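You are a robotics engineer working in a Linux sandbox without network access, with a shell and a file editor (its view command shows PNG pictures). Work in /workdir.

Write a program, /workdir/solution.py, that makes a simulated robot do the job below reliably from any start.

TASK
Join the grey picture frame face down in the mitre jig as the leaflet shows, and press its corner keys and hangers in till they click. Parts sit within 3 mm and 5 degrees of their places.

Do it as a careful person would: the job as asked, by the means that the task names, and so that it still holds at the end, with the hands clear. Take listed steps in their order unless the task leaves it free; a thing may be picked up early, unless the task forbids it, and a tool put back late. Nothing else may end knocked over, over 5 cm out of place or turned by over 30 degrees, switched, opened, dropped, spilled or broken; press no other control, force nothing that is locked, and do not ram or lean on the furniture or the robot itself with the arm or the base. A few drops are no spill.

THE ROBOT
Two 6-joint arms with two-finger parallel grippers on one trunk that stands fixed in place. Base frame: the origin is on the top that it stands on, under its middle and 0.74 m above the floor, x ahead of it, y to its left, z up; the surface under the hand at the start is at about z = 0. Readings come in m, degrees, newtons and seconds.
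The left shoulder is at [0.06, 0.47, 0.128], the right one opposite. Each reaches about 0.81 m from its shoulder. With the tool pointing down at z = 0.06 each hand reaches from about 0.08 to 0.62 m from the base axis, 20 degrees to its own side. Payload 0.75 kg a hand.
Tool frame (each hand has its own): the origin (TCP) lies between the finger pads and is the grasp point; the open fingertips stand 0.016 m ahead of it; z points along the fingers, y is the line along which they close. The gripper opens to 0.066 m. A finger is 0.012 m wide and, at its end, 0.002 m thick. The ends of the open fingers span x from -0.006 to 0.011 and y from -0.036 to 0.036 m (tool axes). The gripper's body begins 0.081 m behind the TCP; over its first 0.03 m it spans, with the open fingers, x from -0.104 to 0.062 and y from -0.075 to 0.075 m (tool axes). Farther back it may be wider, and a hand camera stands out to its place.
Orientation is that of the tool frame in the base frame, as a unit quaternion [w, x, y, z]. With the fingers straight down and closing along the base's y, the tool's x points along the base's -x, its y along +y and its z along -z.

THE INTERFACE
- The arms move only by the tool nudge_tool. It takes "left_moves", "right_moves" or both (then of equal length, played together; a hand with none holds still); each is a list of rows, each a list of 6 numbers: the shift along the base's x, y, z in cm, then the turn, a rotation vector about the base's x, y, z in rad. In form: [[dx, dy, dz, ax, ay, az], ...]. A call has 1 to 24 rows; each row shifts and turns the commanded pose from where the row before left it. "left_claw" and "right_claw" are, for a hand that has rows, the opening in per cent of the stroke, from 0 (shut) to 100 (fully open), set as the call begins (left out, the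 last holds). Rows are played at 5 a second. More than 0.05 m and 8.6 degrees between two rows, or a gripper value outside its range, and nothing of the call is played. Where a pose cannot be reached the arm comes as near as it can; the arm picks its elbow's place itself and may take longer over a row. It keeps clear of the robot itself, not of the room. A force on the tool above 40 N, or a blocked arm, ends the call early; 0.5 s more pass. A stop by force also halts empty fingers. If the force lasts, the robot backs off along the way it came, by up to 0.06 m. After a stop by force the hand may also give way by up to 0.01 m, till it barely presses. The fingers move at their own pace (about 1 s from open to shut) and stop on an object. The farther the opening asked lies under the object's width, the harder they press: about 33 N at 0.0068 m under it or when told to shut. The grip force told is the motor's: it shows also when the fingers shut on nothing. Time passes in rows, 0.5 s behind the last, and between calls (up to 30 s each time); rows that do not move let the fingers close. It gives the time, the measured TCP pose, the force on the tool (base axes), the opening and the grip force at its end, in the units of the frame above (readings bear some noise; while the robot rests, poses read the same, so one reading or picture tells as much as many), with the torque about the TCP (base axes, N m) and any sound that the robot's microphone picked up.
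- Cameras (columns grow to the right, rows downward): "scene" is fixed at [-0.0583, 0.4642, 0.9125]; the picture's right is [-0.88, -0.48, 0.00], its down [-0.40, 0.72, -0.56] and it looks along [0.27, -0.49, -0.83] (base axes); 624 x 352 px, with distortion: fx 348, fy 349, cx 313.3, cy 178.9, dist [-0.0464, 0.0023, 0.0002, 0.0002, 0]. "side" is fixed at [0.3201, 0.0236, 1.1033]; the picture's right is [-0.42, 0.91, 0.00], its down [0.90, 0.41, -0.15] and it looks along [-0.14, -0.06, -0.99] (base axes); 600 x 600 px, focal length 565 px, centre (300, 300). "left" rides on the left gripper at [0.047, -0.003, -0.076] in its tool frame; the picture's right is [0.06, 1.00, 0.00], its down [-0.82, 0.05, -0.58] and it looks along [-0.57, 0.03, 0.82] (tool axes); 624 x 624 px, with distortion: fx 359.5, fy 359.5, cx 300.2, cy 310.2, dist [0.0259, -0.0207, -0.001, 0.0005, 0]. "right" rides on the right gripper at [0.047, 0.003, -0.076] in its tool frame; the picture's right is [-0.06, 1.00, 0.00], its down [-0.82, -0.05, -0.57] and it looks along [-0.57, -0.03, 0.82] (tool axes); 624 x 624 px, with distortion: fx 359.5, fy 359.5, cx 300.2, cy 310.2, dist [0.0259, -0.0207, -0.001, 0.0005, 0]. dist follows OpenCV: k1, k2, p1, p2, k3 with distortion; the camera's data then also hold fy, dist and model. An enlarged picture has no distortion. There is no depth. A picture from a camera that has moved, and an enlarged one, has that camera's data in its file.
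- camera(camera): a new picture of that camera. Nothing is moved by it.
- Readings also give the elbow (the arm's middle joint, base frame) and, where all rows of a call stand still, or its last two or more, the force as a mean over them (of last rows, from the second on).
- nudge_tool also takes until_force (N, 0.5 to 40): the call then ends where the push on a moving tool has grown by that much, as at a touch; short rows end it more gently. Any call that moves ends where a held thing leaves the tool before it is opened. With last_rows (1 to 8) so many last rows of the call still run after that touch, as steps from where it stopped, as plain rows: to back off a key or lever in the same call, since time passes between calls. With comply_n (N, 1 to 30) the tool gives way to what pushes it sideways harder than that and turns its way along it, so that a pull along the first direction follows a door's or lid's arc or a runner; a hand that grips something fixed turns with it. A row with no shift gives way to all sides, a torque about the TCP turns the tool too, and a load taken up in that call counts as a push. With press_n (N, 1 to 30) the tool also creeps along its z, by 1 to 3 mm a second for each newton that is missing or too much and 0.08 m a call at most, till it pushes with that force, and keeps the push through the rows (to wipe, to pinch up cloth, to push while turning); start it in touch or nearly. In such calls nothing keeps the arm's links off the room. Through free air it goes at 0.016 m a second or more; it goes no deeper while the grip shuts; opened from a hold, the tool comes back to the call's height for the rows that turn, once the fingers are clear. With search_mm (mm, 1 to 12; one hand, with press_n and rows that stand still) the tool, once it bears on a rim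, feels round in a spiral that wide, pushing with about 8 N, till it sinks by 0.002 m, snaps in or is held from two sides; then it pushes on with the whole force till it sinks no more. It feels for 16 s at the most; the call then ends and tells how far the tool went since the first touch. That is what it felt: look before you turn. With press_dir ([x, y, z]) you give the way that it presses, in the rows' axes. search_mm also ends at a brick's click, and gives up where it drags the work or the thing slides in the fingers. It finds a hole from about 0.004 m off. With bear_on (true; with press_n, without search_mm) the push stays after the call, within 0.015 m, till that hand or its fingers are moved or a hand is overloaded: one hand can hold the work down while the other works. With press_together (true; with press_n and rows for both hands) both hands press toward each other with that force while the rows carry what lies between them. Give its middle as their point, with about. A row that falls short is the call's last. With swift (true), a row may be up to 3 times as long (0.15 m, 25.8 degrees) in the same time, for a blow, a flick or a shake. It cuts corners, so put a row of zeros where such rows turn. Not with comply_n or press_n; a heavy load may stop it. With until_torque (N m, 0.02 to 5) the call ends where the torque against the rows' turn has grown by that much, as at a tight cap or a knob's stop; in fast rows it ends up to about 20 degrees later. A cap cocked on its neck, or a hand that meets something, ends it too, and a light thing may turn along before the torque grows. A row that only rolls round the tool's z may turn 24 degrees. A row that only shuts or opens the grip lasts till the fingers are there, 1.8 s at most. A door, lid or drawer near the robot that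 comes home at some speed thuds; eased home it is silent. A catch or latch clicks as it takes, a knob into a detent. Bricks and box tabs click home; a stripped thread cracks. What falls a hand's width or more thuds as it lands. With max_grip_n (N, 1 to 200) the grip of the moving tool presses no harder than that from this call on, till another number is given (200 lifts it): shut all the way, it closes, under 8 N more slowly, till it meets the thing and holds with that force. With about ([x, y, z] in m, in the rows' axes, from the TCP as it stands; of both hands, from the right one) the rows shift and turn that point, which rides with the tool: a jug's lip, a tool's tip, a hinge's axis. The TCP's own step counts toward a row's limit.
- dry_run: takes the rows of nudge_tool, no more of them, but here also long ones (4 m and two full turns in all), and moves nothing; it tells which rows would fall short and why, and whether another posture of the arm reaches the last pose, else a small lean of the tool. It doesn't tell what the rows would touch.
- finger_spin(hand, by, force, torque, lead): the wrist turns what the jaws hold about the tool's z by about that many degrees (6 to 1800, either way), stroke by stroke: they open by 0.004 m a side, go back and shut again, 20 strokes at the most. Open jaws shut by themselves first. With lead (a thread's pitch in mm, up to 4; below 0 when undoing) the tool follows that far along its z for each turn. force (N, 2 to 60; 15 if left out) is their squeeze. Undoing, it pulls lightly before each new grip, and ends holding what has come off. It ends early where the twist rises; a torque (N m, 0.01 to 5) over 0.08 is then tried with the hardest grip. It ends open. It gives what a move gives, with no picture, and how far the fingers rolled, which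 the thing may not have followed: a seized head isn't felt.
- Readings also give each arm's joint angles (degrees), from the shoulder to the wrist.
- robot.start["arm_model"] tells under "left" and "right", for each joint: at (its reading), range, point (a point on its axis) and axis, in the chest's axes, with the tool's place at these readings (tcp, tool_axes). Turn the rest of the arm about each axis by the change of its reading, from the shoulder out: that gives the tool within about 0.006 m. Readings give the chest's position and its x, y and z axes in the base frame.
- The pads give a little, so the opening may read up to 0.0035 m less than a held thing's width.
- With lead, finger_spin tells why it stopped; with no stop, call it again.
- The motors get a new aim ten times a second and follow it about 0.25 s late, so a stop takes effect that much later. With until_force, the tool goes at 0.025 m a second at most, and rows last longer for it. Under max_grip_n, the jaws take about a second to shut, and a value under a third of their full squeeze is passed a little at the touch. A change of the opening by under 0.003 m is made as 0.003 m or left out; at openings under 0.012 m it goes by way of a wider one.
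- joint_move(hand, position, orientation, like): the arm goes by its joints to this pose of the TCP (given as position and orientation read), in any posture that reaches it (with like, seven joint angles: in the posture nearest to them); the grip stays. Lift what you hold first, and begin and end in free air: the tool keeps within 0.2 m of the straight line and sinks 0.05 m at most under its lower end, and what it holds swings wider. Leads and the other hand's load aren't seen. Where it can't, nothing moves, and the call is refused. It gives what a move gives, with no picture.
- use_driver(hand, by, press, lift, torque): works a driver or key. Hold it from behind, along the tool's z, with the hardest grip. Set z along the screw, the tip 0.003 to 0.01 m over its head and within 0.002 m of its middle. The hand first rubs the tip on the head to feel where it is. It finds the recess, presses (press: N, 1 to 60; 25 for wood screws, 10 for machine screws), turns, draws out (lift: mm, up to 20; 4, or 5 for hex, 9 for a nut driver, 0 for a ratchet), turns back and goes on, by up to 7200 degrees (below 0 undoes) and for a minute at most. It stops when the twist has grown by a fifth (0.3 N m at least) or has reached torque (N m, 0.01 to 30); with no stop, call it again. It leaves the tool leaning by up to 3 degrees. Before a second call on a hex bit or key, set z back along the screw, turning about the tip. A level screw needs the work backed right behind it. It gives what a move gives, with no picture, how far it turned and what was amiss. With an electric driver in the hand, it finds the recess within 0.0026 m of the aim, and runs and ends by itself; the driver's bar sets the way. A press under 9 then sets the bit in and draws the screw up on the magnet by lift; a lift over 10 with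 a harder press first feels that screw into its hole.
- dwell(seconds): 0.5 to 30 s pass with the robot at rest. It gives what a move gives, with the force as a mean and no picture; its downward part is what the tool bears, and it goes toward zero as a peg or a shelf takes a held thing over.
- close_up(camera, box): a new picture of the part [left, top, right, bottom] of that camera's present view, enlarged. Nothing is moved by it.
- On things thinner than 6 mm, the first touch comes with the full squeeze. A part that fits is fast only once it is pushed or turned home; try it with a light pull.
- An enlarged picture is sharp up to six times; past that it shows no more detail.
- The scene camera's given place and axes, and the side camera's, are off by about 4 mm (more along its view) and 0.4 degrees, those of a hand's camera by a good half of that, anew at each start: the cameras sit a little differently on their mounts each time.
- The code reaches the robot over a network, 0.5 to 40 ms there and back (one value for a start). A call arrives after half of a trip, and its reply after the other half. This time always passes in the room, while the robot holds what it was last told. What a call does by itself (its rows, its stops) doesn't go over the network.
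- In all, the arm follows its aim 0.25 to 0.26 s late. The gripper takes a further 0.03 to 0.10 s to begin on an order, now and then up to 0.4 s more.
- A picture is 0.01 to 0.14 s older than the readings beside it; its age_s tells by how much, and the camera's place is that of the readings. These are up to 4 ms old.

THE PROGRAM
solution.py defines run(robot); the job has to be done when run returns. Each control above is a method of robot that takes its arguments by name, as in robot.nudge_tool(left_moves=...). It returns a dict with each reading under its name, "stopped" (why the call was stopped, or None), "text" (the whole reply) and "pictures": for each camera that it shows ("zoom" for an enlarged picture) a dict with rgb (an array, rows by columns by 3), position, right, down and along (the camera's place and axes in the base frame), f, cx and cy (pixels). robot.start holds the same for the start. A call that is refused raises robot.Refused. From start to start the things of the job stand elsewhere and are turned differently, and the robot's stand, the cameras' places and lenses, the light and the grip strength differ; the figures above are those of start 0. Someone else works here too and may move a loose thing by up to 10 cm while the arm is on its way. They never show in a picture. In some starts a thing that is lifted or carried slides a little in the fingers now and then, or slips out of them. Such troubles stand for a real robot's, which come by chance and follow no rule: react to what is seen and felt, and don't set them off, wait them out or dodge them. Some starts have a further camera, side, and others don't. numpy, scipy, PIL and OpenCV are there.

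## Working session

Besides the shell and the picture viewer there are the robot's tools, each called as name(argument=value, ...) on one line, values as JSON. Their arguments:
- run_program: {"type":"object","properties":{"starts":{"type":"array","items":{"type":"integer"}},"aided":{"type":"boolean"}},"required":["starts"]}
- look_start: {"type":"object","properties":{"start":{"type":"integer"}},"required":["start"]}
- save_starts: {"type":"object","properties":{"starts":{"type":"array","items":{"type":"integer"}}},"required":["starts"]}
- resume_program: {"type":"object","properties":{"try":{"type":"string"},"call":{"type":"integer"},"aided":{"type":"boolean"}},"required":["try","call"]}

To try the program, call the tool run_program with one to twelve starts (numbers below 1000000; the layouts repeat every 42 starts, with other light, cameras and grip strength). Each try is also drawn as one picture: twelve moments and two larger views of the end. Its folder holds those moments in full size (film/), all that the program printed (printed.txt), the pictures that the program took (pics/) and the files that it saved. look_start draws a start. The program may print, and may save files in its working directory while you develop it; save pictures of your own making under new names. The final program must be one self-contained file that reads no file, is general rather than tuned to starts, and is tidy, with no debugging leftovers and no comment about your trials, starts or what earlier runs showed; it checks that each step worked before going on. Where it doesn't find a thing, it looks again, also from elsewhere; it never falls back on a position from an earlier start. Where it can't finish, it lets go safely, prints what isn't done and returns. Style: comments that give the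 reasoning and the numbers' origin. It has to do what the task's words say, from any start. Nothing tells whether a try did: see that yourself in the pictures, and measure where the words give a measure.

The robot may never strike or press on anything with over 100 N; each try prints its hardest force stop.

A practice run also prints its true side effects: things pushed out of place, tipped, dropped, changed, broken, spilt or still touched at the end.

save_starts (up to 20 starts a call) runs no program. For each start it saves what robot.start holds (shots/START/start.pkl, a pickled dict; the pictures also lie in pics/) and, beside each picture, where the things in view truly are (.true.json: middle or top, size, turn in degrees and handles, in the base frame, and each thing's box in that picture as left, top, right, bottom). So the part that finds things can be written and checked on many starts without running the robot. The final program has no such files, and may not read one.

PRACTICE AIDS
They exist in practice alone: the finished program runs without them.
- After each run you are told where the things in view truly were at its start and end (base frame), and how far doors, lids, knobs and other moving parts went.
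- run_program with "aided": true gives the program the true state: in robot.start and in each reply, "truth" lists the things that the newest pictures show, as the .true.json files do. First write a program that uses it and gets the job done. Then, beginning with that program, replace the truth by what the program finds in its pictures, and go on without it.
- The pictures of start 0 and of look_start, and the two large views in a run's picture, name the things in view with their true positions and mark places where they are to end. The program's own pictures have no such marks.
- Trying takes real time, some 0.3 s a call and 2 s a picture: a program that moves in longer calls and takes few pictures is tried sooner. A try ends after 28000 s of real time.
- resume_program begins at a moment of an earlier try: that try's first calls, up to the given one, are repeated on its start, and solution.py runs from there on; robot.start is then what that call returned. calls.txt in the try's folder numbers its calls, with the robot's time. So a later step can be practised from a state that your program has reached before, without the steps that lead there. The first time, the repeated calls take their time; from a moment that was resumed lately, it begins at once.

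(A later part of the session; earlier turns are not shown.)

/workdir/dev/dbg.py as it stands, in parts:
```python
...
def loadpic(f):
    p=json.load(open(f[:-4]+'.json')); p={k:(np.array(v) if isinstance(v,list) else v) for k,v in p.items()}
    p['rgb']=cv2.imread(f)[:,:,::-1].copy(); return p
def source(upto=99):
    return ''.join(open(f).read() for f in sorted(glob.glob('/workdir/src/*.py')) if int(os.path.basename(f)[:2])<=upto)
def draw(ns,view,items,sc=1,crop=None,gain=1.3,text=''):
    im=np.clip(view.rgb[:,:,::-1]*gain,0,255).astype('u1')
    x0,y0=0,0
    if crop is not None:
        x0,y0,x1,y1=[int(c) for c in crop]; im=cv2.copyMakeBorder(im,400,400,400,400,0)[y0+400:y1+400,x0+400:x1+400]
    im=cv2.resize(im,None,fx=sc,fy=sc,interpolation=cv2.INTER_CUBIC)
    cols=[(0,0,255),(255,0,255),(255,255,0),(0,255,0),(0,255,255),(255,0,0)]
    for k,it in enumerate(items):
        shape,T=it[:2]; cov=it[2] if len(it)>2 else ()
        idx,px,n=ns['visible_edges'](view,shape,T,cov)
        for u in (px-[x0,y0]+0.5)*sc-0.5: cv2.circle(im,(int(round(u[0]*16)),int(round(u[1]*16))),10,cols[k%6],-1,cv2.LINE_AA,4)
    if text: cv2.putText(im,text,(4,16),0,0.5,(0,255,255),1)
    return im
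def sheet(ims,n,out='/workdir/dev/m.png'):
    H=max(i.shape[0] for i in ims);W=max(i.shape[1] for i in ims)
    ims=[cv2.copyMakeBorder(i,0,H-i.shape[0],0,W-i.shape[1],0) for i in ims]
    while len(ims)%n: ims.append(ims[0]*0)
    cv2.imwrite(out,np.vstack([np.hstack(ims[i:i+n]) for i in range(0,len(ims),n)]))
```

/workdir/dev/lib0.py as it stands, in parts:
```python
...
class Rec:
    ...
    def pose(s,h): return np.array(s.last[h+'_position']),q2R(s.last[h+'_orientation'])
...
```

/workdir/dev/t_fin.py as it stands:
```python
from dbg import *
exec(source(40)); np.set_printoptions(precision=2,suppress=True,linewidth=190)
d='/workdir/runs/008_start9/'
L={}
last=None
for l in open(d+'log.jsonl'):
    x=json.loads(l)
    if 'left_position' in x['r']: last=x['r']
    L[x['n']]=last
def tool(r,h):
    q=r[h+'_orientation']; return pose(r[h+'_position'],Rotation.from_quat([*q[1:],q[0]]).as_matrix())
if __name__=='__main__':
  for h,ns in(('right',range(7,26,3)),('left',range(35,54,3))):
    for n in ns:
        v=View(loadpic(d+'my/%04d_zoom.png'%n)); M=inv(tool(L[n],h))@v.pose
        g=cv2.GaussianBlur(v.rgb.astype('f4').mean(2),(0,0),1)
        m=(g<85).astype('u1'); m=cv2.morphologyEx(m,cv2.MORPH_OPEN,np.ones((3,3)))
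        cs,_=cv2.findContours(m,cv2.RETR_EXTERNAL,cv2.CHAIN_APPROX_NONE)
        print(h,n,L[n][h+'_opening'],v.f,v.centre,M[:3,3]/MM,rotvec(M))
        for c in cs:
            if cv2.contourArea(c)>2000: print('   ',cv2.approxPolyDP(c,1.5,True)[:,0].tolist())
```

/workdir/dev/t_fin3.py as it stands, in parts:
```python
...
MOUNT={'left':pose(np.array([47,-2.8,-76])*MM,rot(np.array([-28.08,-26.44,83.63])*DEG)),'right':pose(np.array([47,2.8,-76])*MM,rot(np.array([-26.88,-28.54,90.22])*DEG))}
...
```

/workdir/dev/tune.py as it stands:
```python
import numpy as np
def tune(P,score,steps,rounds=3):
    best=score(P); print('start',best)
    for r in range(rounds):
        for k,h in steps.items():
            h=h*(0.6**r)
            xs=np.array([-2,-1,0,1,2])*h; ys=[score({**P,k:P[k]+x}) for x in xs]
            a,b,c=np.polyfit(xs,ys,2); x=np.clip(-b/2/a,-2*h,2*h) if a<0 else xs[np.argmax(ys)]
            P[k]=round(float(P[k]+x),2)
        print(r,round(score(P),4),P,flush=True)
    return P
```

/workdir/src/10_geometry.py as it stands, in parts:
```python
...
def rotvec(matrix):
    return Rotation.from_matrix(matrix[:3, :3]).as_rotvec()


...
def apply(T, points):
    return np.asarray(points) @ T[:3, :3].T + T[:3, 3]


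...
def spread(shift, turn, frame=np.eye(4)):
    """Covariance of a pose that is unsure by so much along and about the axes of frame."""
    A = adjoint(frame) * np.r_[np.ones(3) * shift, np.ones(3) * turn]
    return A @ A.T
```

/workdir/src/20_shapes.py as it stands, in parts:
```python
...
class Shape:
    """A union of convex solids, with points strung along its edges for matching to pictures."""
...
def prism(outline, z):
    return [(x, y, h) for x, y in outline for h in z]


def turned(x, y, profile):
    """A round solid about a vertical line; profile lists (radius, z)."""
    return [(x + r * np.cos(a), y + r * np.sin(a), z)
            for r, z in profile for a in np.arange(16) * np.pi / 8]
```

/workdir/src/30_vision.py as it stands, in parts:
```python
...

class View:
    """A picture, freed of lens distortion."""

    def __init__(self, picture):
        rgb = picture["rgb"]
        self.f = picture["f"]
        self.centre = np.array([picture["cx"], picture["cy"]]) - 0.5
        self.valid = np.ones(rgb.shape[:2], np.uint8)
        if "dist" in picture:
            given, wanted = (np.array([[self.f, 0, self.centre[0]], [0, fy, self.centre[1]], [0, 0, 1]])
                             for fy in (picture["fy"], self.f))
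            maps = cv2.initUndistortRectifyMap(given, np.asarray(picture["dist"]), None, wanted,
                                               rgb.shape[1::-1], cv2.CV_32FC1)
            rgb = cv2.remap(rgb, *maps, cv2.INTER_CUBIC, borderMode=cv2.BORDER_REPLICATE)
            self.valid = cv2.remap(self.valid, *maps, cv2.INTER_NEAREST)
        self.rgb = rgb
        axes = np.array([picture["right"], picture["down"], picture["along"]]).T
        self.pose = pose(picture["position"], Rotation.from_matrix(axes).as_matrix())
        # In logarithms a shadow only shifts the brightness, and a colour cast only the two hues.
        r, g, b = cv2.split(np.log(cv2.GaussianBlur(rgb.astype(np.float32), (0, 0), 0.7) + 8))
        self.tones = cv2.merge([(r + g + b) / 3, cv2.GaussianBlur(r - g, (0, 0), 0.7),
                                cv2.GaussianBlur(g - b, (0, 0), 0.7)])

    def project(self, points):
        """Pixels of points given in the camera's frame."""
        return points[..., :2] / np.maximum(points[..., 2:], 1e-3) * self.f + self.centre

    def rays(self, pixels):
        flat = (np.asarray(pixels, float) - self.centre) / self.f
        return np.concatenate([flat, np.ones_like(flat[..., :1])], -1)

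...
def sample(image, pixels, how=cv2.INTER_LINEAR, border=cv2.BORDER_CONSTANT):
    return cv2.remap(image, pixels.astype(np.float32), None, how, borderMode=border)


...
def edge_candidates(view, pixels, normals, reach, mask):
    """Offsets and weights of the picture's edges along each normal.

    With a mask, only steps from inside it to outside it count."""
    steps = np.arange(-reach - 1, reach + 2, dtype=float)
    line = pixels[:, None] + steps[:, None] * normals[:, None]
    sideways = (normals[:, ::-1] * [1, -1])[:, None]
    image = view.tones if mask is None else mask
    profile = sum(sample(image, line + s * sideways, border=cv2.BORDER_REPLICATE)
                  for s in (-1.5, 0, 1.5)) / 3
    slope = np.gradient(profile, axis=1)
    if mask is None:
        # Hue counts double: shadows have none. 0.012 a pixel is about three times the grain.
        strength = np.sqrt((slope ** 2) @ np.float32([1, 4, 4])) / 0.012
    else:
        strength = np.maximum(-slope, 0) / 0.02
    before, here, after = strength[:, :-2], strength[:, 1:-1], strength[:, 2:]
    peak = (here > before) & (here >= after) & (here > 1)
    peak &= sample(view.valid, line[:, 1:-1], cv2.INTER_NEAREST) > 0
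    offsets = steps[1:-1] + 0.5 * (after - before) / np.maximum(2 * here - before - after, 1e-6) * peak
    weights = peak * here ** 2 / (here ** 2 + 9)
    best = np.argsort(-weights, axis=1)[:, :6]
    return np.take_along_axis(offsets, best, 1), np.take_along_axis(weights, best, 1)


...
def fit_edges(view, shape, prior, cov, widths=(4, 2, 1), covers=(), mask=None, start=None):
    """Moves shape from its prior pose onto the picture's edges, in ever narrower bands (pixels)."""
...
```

View /workdir/dev/m.png

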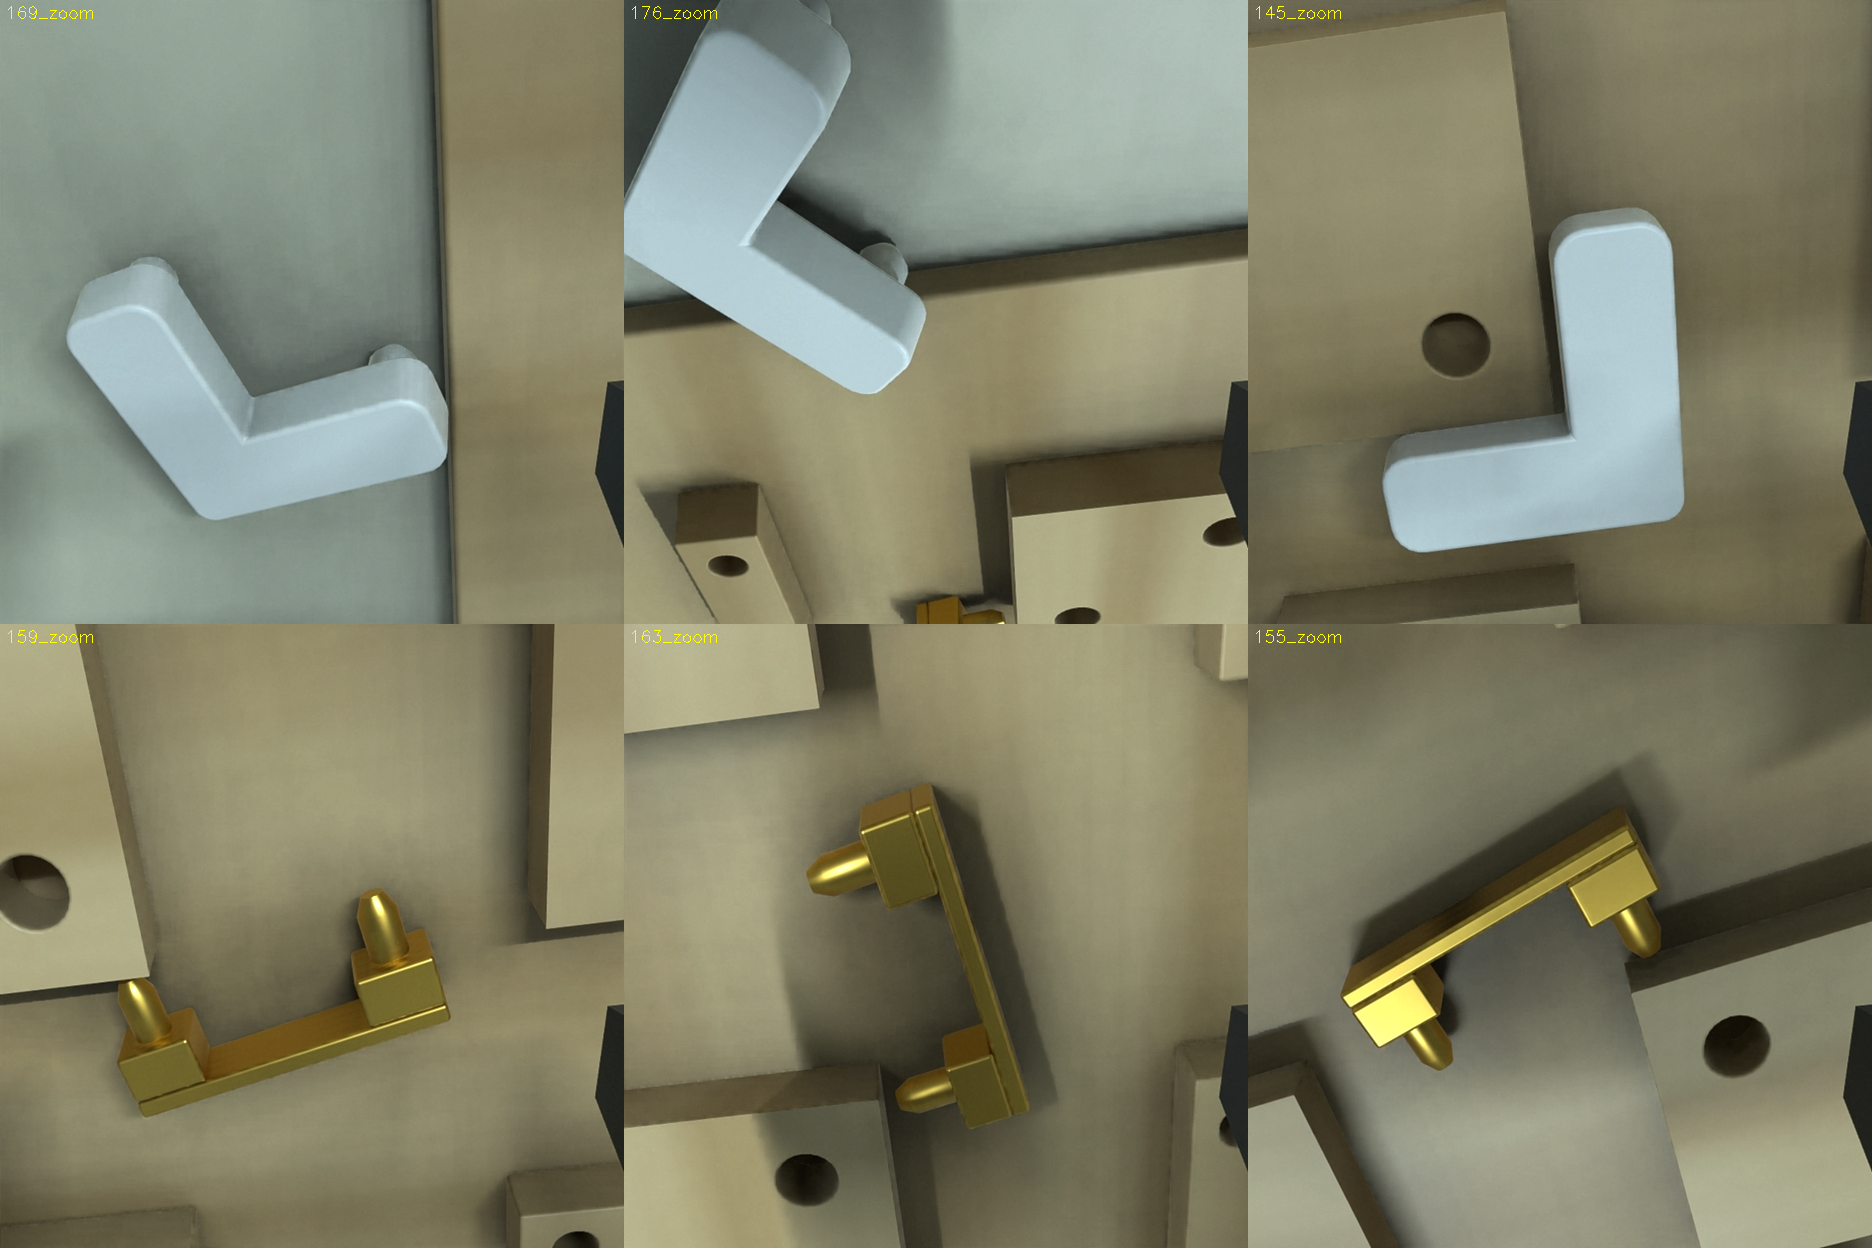

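View /workdir/dev/m2.png

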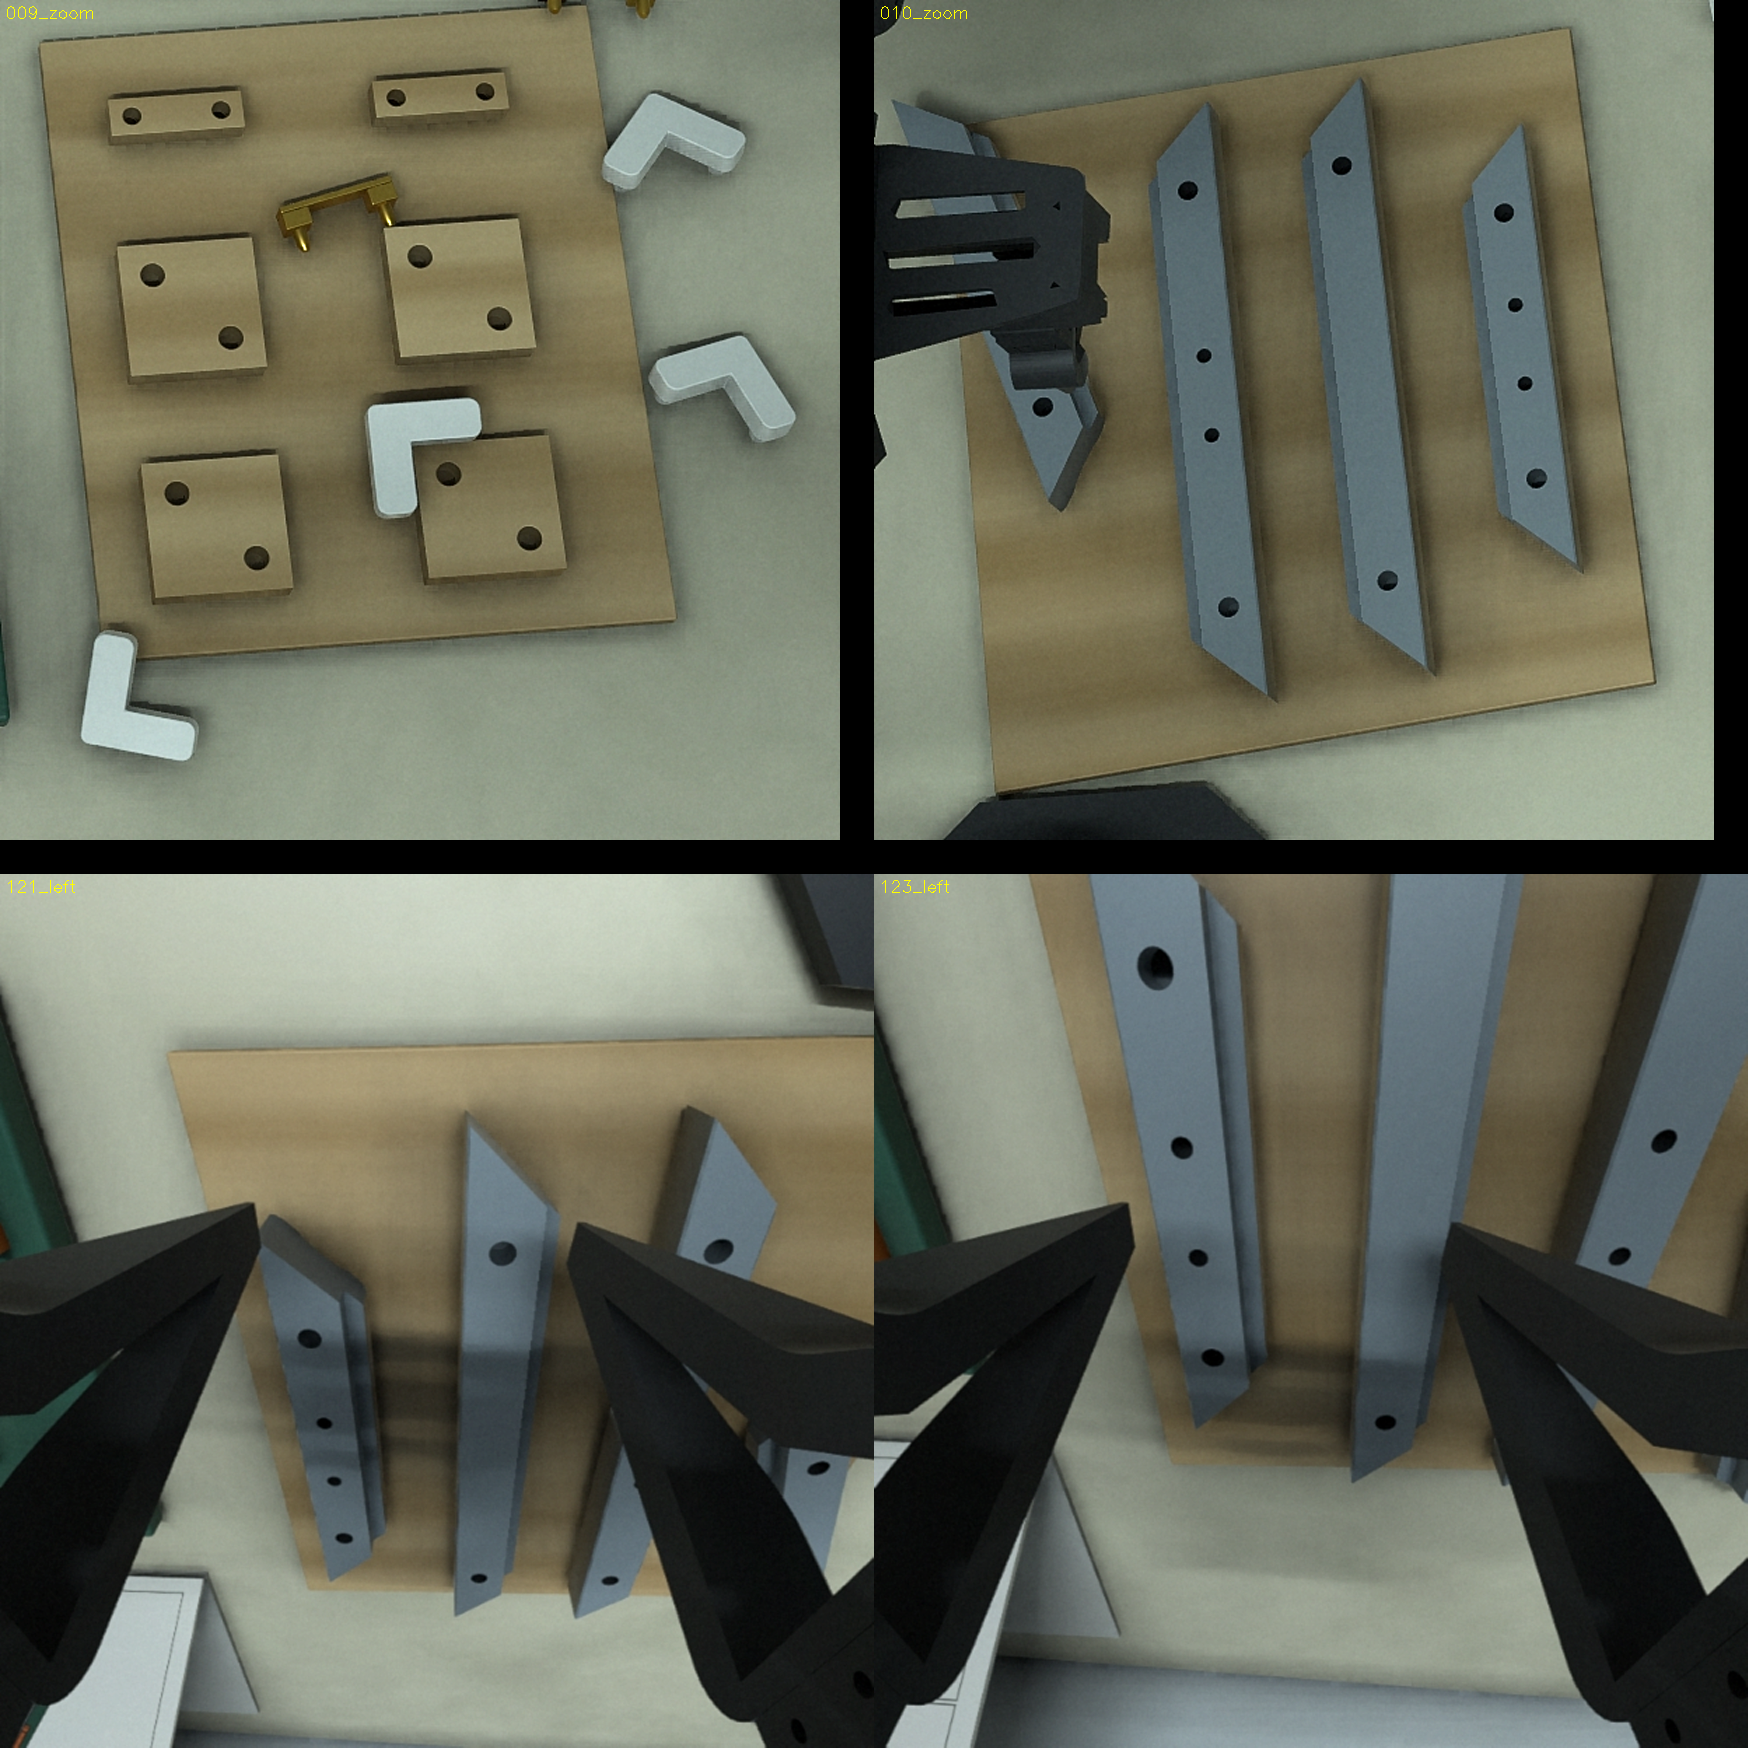

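```bash
cd /workdir; python3 - <<'E'
s=open('src/30_vision.py').read()
s=s.replace('''        # In logarithms a shadow only shifts the brightness, and a colour cast only the two hues.
        r, g, b = cv2.split(np.log(cv2.GaussianBlur(rgb.astype(np.float32), (0, 0), 0.7) + 8))
        self.tones = cv2.merge([(r + g + b) / 3, cv2.GaussianBlur(r - g, (0, 0), 0.7),
                                cv2.GaussianBlur(g - b, (0, 0), 0.7)])
''','''        self.soft = cv2.GaussianBlur(rgb.astype(np.float32), (0, 0), 0.7) + 8
        self.tones = cv2.transform(np.log(self.soft), TONES)
''')
s=s.replace('''class View:''','''# Brightness, red over green and green over blue. Taken of logarithms, a shadow only shifts the
# first, and a colour cast only shifts the other two.
TONES = np.float32([[1 / 3, 1 / 3, 1 / 3], [1, -1, 0], [0, 1, -1]])


class View:''')
a=s.index("    image = view.tones if mask is None"); b=s.index("    best = np.argsort")
s=s[:a]+'''    profile = sum(sample(view.soft if mask is None else mask, line + s * sideways,
                         border=cv2.BORDER_REPLICATE) for s in (-1.5, 0, 1.5)) / 3
    slope = np.gradient(profile, axis=1)
    if mask is None:
        # Hue counts double: shadows have none. 0.012 a pixel is about three times the grain.
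        strength = np.sqrt((((slope / profile) @ TONES.T) ** 2) @ np.float32([1, 4, 4])) / 0.012
        # An edge lies where the plain values change fastest, not their logarithms.
        steep = strength * profile.mean(2)
    else:
        steep = strength = np.maximum(-slope, 0) / 0.02
    before, here, after, strength = steep[:, :-2], steep[:, 1:-1], steep[:, 2:], strength[:, 1:-1]
    peak = (here > before) & (here >= after) & (strength > 1)
    peak &= sample(view.valid, line[:, 1:-1], cv2.INTER_NEAREST) > 0
    offsets = steps[1:-1] + 0.5 * (after - before) / np.maximum(2 * here - before - after, 1e-6) * peak
    weights = peak * strength ** 2 / (strength ** 2 + 9)
'''+s[b:]
open('src/30_vision.py','w').write(s)
E
cd dev; cat > t_fin4.py <<'E'
from t_fin3 import *
import pickle
from tune import tune
def fingers(p,w):
    S=[]
    for s in(1,-1):
        k=66/46
        tip=[(x,y,16) for x in(p['x0'],p['x1']) for y in(0,p['t'])]
        base=[(p['x0']-p['a']*66,p['g']*66,-50),(p['x0']-p['a']*66,p['t']+p['o']*66,-50),(p['x1']+p['b']*66,p['g']*66,-50),(p['x1']+p['b']*66,p['t']+p['o']*66,-50)]
        S.append([(x,s*(y+w/2),z) for x,y,z in tip+base])
    return Shape(S,1.0)
PF=dict(x0=-2,x1=8,t=1.5,a=.357,b=.21,g=.1,o=.44)
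def prep(v):
    v.valid[:, :]=0; v.valid[180:420,110:490]=1; return v
def fit(v,sh,h):
    T0=inv(MOUNT[h]); cov=spread(3*MM,0.3*DEG,MOUNT[h])
    m=cv2.GaussianBlur(np.clip((np.log(70)-v.tones[...,0])*2,0,1).astype('f4'),(0,0),1)
    f=fit_edges(v,sh,T0,cov,(10,6,3),mask=m); return fit_edges(v,sh,T0,cov,(2,1,1),start=f.T)
if __name__=='__main__':
  sh=fingers(PF,66); ims=[]
  for h in MOUNT:
    A=[]
    for s in range(60):
        v=prep(View(loadpic(f'/workdir/shots/{s}/pics/000_{h}.png'))); f=fit(v,sh,h); M=inv(f.T)
        A.append([*(M[:3,3]-MOUNT[h][:3,3])/MM,*rotvec(M@inv(MOUNT[h]))/DEG,f.score])
        if s<3: ims.append(draw(globals(),v,[(sh,f.T)],1.5,(100,170,500,430),2))
    A=np.array(A); print(h,A.mean(0),A.std(0),A[:,-1].min())
  sheet(ims,3)
E
python3 t_fin4.py
```

```text
left [ 0.8  -0.14  0.68 -0.07 -0.54 -0.18  0.86] [1.95 1.49 2.52 0.12 0.11 0.12 0.02] 0.7982937963303971
right [ 0.49  0.37  1.1   0.09 -0.55  0.11  0.86] [1.9  1.16 2.12 0.12 0.11 0.26 0.03] 0.6461167516353546
```

View /workdir/dev/m.png

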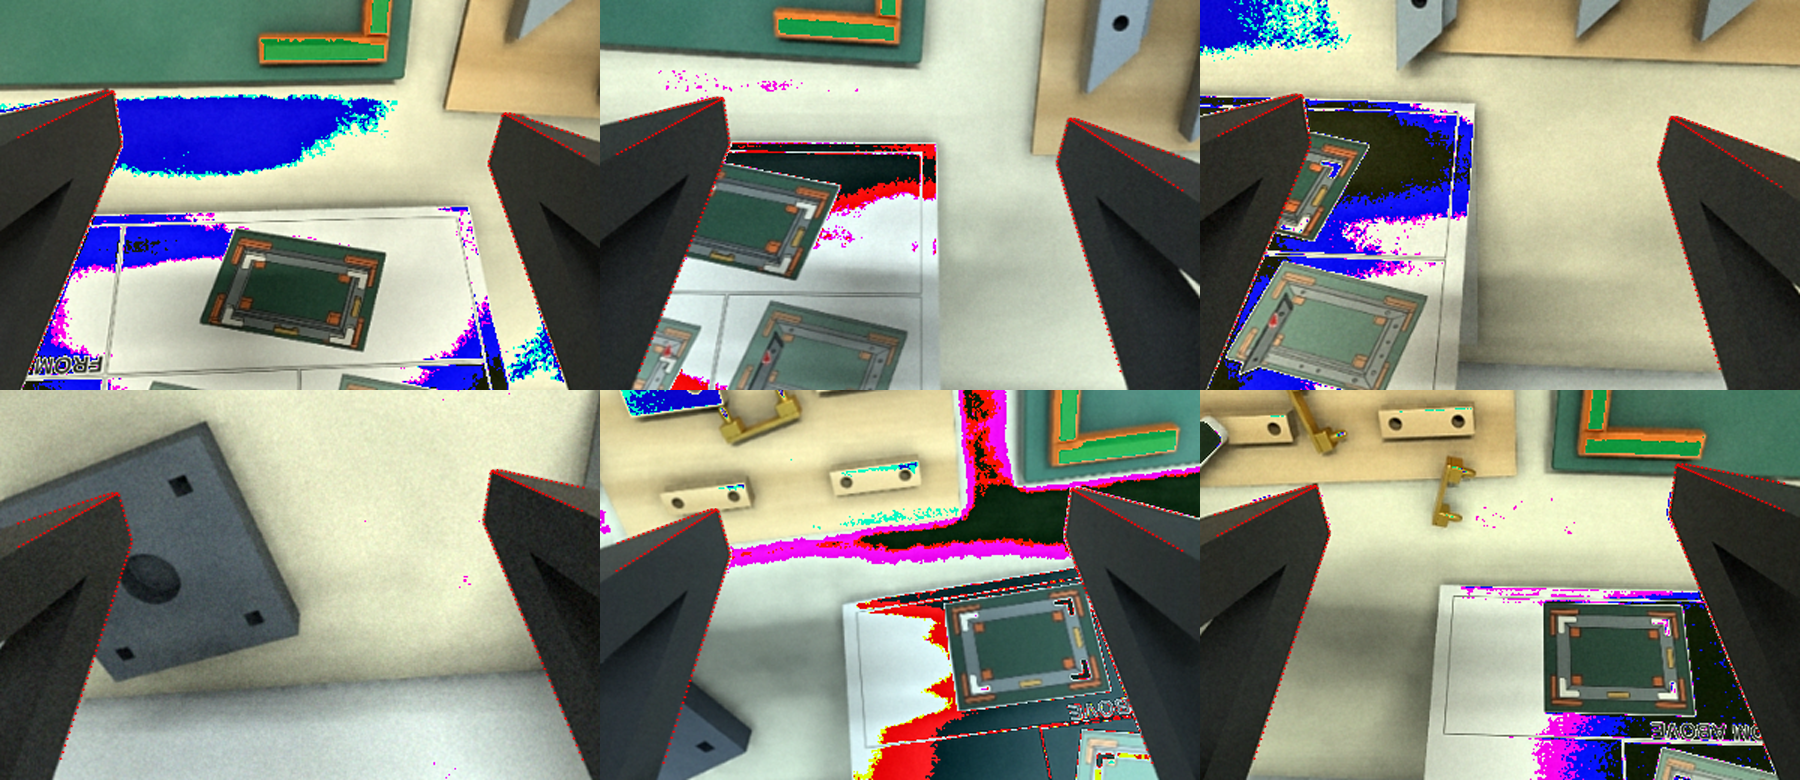

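```bash
cd /workdir/dev; sed -i 's/view.rgb\[:,:,::-1\]\*gain/view.rgb[:,:,::-1]*float(gain)/' dbg.py; cat > t_fin5.py <<'E'
from t_fin4 import *
V=[]
sh=fingers(PF,66)
for h in MOUNT:
    for s in range(0,24):
        v=prep(View(loadpic(f'/workdir/shots/{s}/pics/000_{h}.png'))); V.append((h,v,fit(v,sh,h).T))
def run(p):
    sh=fingers(p,66); R=[]
    for h,v,T in V:
        f=fit_edges(v,sh,inv(MOUNT[h]),spread(3*MM,0.03*DEG,MOUNT[h]),(2,1,1),start=T); R.append([*(inv(f.T)[:3,3]-MOUNT[h][:3,3])/MM,f.score])
    return np.array(R)
P=tune(dict(PF,a=35.7,b=21,g=10,o=44),lambda p:run({**p,**{k:p[k]/100 for k in 'abgo'}})[:,3].mean(),dict(x0=.2,t=.15,a=1,b=1,o=2,g=.7),3)
P={**P,**{k:P[k]/100 for k in 'abgo'}}; R=run(P); print(P,R.mean(0),R.std(0))
E
time python3 t_fin5.py
```

```text
start 0.8178372809649076
0 0.8603 {'x0': -1.9, 'x1': 8, 't': 1.8, 'a': 35.81, 'b': 19.77, 'g': 9.79, 'o': 44.78}
1 0.8631 {'x0': -1.99, 'x1': 8, 't': 1.68, 'a': 35.77, 'b': 19.69, 'g': 9.79, 'o': 44.79}
2 0.8634 {'x0': -2.02, 'x1': 8, 't': 1.66, 'a': 35.74, 'b': 19.64, 'g': 9.79, 'o': 44.77}
{'x0': -2.02, 'x1': 8, 't': 1.66, 'a': 0.3574, 'b': 0.19640000000000002, 'g': 0.09789999999999999, 'o': 0.44770000000000004} [-0.12  0.04  0.58  0.86] [1.93 1.3  2.43 0.02]
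real	0m19.341s
user	0m19.230s
sys	0m0.499s
```

```bash
cd /workdir/dev; cat > t_parts.py <<'E'
from dbg import *
exec(source(40)); np.set_printoptions(precision=2,suppress=True,linewidth=190)
from tune import tune
def moulding(p,L,drilled):
    # origin: middle of the back's outer... x along, y inward from the centre line, z=0 at the back (top)
    h=L/2
    def trap(y0,y1): return [(s*(h-(y+14)),y) for s in(1,-1) for y in(y0,y1)]
    w=p['w']-14
    holes=[((s*(h-p['he']),p['hy']-14,0),p['hr']) for s in(1,-1)]+[((s*p['mx'],p['my']-14,0),p['mr']) for s in(1,-1) if drilled]
    return Shape([prism(trap(-14,w),(-20,0)),prism(trap(w,14),(-20,-p['d']))],3,holes)
PM=dict(w=22,d=8,he=37,hy=11,hr=4,mx=16,my=11,mr=3)
def rounded(x,y,r,n=4):
    return [(cx+r*np.cos(a),cy+r*np.sin(a)) for k,(cx,cy) in enumerate(((x[1]-r,y[1]-r),(x[0]+r,y[1]-r),(x[0]+r,y[0]+r),(x[1]-r,y[0]+r))) for a in (k+np.arange(n+1)/n)*np.pi/2]
def key(p):
    L,w,t=p['L'],p['w'],p['t']; q=p['q']; r=p['pr']
    pin=[(r,0),(r,-p['pc']),(p['pe'],-p['pl'])]
    return Shape([prism(rounded((0,L),(0,w),p['r']),(0,t)),prism(rounded((0,w),(0,L),p['r']),(0,t)),turned(q,w/2,pin),turned(w/2,q,pin)],1)
PK=dict(L=39,w=12,t=9,r=3,q=32,pr=3.3,pc=6,pe=2,pl=9)
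def hanger(p):
    h=p['L']/2; w=p['w']/2; pin=[(p['pr'],0),(p['pr'],-p['pc']),(p['pe'],-p['pl'])]
    S=[box((-h,h),(-w,w),(p['f'],p['t']))]
    for s in(1,-1): S+=[box((s*h,s*(h-p['fl'])),(-w,w),(0,p['f'])),turned(s*p['q'],0,pin)]
    return Shape(S,1)
PH=dict(L=42,w=10,f=6,t=8,fl=10,q=16,pr=2.4,pc=5.5,pe=1.2,pl=9)
def pnp(v,P3,px):
    K=np.array([[v.f,0,v.centre[0]],[0,v.f,v.centre[1]],[0,0,1]])
    ok,r,t=cv2.solvePnP(np.array(P3,float)*MM,np.array(px,float),K,None,flags=cv2.SOLVEPNP_SQPNP)
    return pose(t[:,0],rot(r[:,0]))
d6='/workdir/runs/006_start1/pics/'; d5='/workdir/runs/005_start1/pics/'
if __name__=='__main__':
    import sys
    if sys.argv[1]=='h':
        # clicked: bar corners / foot corners / pin tips
        D=[('159',[(21,5,8),(-21,5,8),(21,5,0),(11,5,0),(-21,5,0),(16,0,-9),(-16,0,-9)],[(450,395),(145,492),(437,349),(360,371),(130,449),(374,266),(133,356)]),
           ('163',[(21,5,8),(-21,5,8),(21,5,0),(-21,5,0),(16,0,-9),(-16,0,-9)],[(404,488),(306,181),(346,505),(237,201),(273,473),(185,257)]),
           ('155',[(21,5,8),(-21,5,8),(21,5,0),(-21,5,0),(16,0,-9),(-16,0,-9)],[(94,370),(378,203),(133,423),(409,267),(199,444),(406,331)])]
        V=[]
        for n,P3,px in D:
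            v=View(loadpic(d6+n+'_zoom.png'))
            best=None
            for sg in(1,-1):
                T=pnp(v,np.array(P3)*[sg,1,1],px); e=np.abs(v.project(apply(T,np.array(P3)*[sg,1,1]*MM))-px).mean()
                if inv(T)[1,3]>0 and(best is None or e<best[0]): best=(e,T)
            V.append([v,best[1]]); print(n,best[0])
        mk,P,steps=hanger,PH,dict(w=.2,f=.15,t=.15,fl=.15,q=.1,pr=.1,pc=.4,pe=.2,pl=.15)
    if sys.argv[1]=='k':
        t=9
        top=[(0.9,0.9,t),(12,12,t),(38.1,.9,t),(38.1,11.1,t),(.9,38.1,t),(11.1,38.1,t),(12,12,0)]
        D=[('169',top,[(208,518),(247,438),(443,462),(412,402),(68,335),(148,307),(254,398)]),
           ('145',top,[(429,512),(326,434),(420,230),(327,232),(163,546),(148,465),(317,413)]),
           ('176',top[1:],[(126,243),(243,391),(284,352),(80,40),(196,100),(155,200)])]
        V=[]
        for n,P3,px in D:
            v=View(loadpic(d6+n+'_zoom.png')); best=None
            for o in([0,1,2],[1,0,2]):
                Q=np.array(P3)[:,o]; T=pnp(v,Q,px); e=np.abs(v.project(apply(T,Q*MM))-px).mean()
                if inv(T)[2,3]>0 and(best is None or e<best[0]): best=(e,T)
            V.append([v,best[1]]); print(n,best[0])
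        mk,P,steps=key,PK,dict(w=.15,t=.2,r=.3,q=.3,pr=.2,pc=.5,pe=.3)
    def sc(p,upd=False):
        sh=mk(p); S=[]
        for x in V:
            f=fit_edges(x[0],sh,x[1],spread(5*MM,6*DEG),(8,4,2,2) if upd else (3,2,2)); S.append(f.score)
            if upd: x[1]=f.T
        return np.mean(S)
    sc(P,True); tune(P,sc,steps,3); sc(P,True)
    sheet([draw(globals(),v,[(mk(P),T)]) for v,T in V],3,'m.png' if sys.argv[1]=='h' else 'm2.png')
E
python3 t_parts.py h & python3 t_parts.py k > k.txt; wait; cat k.txt; python3 -c "
import cv2,numpy as np; cv2.imwrite('m.png',np.vstack([cv2.imread('m.png'),cv2.imread('m2.png')]))"
```

```text
159 2.3177101849962827
163 0.7645701039591491
155 1.7014034690932245
start 0.7454490790336896
0 0.8136 {'L': 42, 'w': 9.6, 'f': 6.09, 't': 8.11, 'fl': 9.7, 'q': 16.2, 'pr': 2.41, 'pc': 5.9, 'pe': 1.23, 'pl': 8.7}
1 0.8361 {'L': 42, 'w': 9.54, 'f': 6.27, 't': 8.29, 'fl': 9.78, 'q': 16.09, 'pr': 2.38, 'pc': 5.82, 'pe': 1.28, 'pl': 8.52}
2 0.8497 {'L': 42, 'w': 9.55, 'f': 6.25, 't': 8.32, 'fl': 9.8, 'q': 16.09, 'pr': 2.39, 'pc': 6.11, 'pe': 1.29, 'pl': 8.62}
169 4.668285433219929
145 6.3177246383954975
176 5.810259781592751
start 0.4485210825602111
0 0.5423 {'L': 39, 'w': 12.3, 't': 9.4, 'r': 3.26, 'q': 31.4, 'pr': 3.32, 'pc': 7.0, 'pe': 1.81, 'pl': 9}
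1 0.5974 {'L': 39, 'w': 12.48, 't': 9.64, 'r': 3.14, 'q': 31.08, 'pr': 3.2, 'pc': 6.93, 'pe': 2.1, 'pl': 9}
2 0.6106 {'L': 39, 'w': 12.59, 't': 9.57, 'r': 3.27, 'q': 31.19, 'pr': 3.22, 'pc': 6.89, 'pe': 1.98, 'pl': 9}
```

View /workdir/dev/m.png

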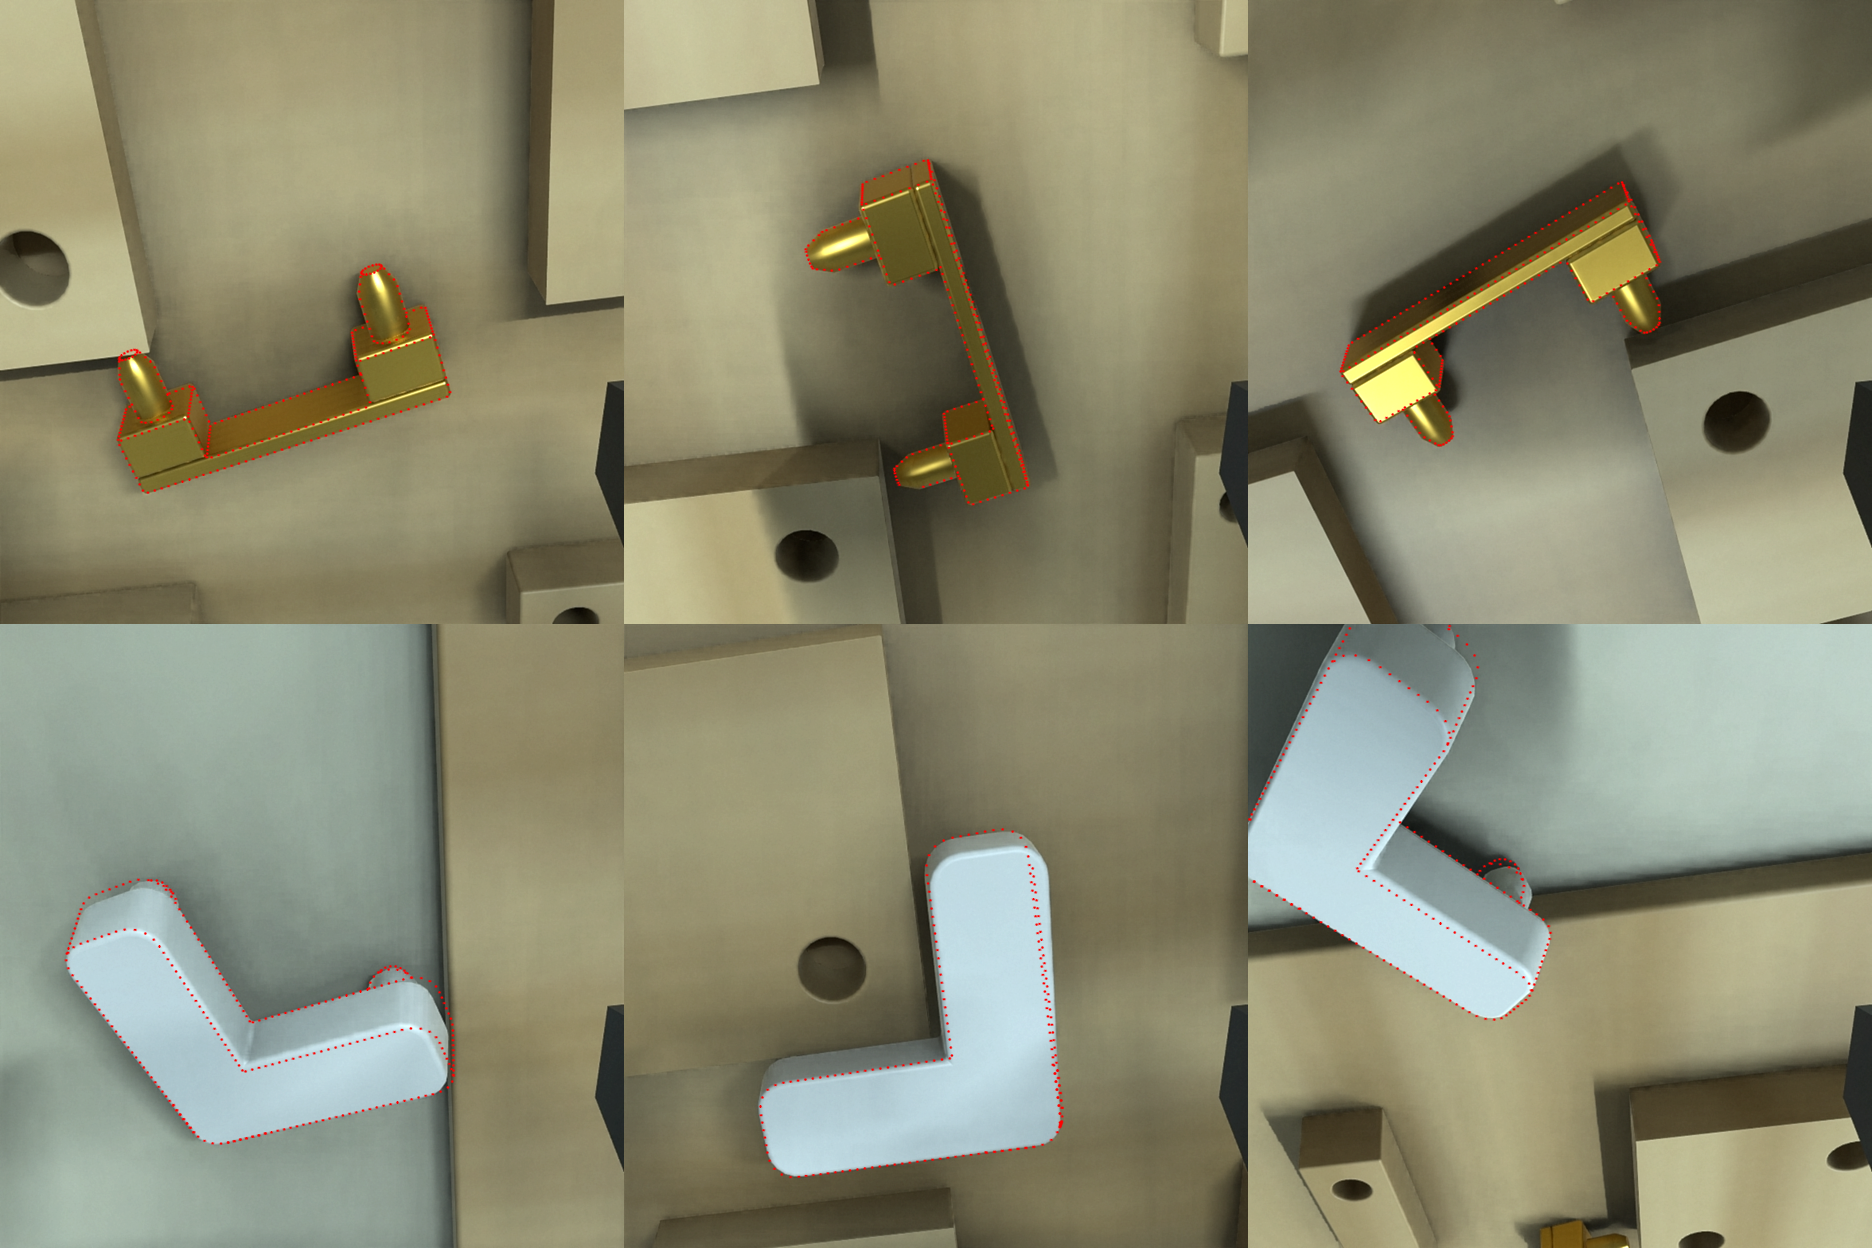

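```bash
cd /workdir/dev; sed -i 's/PK=dict(L=39,w=12,t=9,r=3,q=32,pr=3.3,pc=6,pe=2,pl=9)/PK=dict(L=39,w=13.8,t=8.8,r=3.5,q=32,pr=3.3,pc=6,pe=2,pl=9)/; s/top=\[(0.9,0.9,t),(12,12,t),(38.1,.9,t),(38.1,11.1,t),(.9,38.1,t),(11.1,38.1,t),(12,12,0)\]/top=[(1,1,t),(14,14,t),(38,1,t),(38,13,t),(1,38,t),(13,38,t),(14,14,0)]/' t_parts.py; python3 t_parts.py k
cat > t_parts2.py <<'E'
from t_parts import *
v=View(loadpic(d5+'010_zoom.png')); V=[]
for c,L,dr in(((.309,.427),240,1),((.321,.307),180,1),((.315,.367),240,0)):
    T=inv(v.pose)@pose((*c,.026),rot([0,0,6*DEG])); V.append([v,T,L,dr,spread(8*MM,1*DEG)])
v=View(loadpic(d6+'123_left.png')); 
V.append([v,pnp(v,[(-53,-3,0),(-16,-3,0),(16,-3,0),(53,-3,0),(90,-14,0),(68,8,0)],np.array([(281,94),(308,274),(324,384),(339,483),(323,553),(376,511)])/1.4),180,1,spread(8*MM,3*DEG)])
v=View(loadpic(d6+'126_left.png'))
def sc(p,upd=False):
    S=[]
    for x in V:
        f=fit_edges(x[0],moulding(p,x[2],x[3]),x[1],x[4],(8,8,4,2,1) if upd else (2,1,1)); S.append(f.score)
        if upd: x[1]=f.T
    return np.mean(S)
P=PM
sc(P,True); tune(P,sc,dict(w=.2,d=.5,he=.4,hy=.2,hr=.15,mx=.2,my=.2,mr=.15),3); sc(P,True)
ims=[draw(globals(),V[0][0],[(moulding(P,x[2],x[3]),x[1]) for x in V[:3]],1.5),draw(globals(),V[3][0],[(moulding(P,x[2],x[3]),x[1]) for x in V[3:]],1.5)]
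sheet(ims,2,'m.png')
v=View(loadpic(d5+'009_zoom.png'))
px=np.array([(40,43),(586,5),(675,620),(103,660)])/1.4
T=pnp(v,[(115,100,6),(115,-100,6),(-115,-100,6),(-115,100,6)],px)
def back(u,z):
    C=inv(T); r=v.rays(np.array(u)/1.4)@C[:3,:3].T; return ((C[:3,3]+r*((z*MM-C[2,3])/r[:,2:]))/MM)[:,:2].round(1).tolist()
print(back(px*1.4,6))
for u in([(108,100),(243,90),(245,125),(110,135),(131,116),(220,110)],[(372,82),(505,72),(509,108),(375,118),(396,98),(485,91)],[(117,246),(253,237),(267,367),(129,376),(152,275),(230,337)],[(384,227),(519,218),(536,348),(399,357),(420,257),(499,319)],[(141,464),(278,454),(293,588),(153,598),(176,493),(256,558)],[(549,435),(566,567),(428,578),(448,474),(529,538)]): print(back(u,17))
E
python3 t_parts2.py;  python3 -c "
import cv2,numpy as np; cv2.imwrite('m.png',np.vstack([cv2.imread('m.png'),cv2.imread('m2.png')]))"
```

```text
169 0.9134364479965049
145 2.0253976510379124
176 3.1912919980735714
start 0.7913296229023956
0 0.8268 {'L': 39, 'w': 13.82, 't': 8.4, 'r': 3.66, 'q': 32.6, 'pr': 3.12, 'pc': 5.77, 'pe': 2.22, 'pl': 9}
1 0.8474 {'L': 39, 'w': 13.88, 't': 8.16, 'r': 3.72, 'q': 32.36, 'pr': 3.36, 'pc': 6.37, 'pe': 2.4, 'pl': 9}
2 0.8676 {'L': 39, 'w': 13.99, 't': 8.08, 'r': 3.74, 'q': 32.24, 'pr': 3.43, 'pc': 6.73, 'pe': 2.51, 'pl': 9}
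start 0.7653503331111999
0 0.8079 {'w': 22.29, 'd': 7.0, 'he': 36.2, 'hy': 10.6, 'hr': 3.7, 'mx': 15.95, 'my': 10.99, 'mr': 2.7}
1 0.821 {'w': 22.25, 'd': 7.6, 'he': 36.02, 'hy': 10.84, 'hr': 3.77, 'mx': 16.0, 'my': 10.92, 'mr': 2.71}
2 0.8284 {'w': 22.11, 'd': 7.96, 'he': 35.97, 'hy': 10.92, 'hr': 3.76, 'mx': 16.0, 'my': 10.9, 'mr': 2.71}
[[114.9, 99.9], [115.1, -99.9], [-115.1, -100.1], [-114.9, 100.1]]
[[87.2, 78.9], [87.5, 30.1], [74.1, 30.9], [73.9, 79.5], [80.5, 71.3], [80.5, 39.2]]
[[87.1, -16.4], [87.5, -64.6], [73.7, -64.3], [73.4, -15.9], [80.4, -24.3], [80.8, -56.5]]
[[32.0, 81.3], [31.9, 32.7], [-16.5, 33.1], [-16.2, 81.9], [20.3, 70.0], [-4.5, 44.9]]
[[32.2, -14.2], [32.1, -62.5], [-16.4, -62.2], [-16.2, -13.6], [20.1, -25.6], [-4.8, -50.6]]
[[-48.5, 81.0], [-48.4, 32.8], [-96.7, 33.1], [-96.7, 81.8], [-59.8, 69.9], [-85.1, 44.7]]
[[-48.4, -62.6], [-96.1, -62.2], [-96.5, -14.0], [-59.9, -25.6], [-84.8, -50.8]]
```

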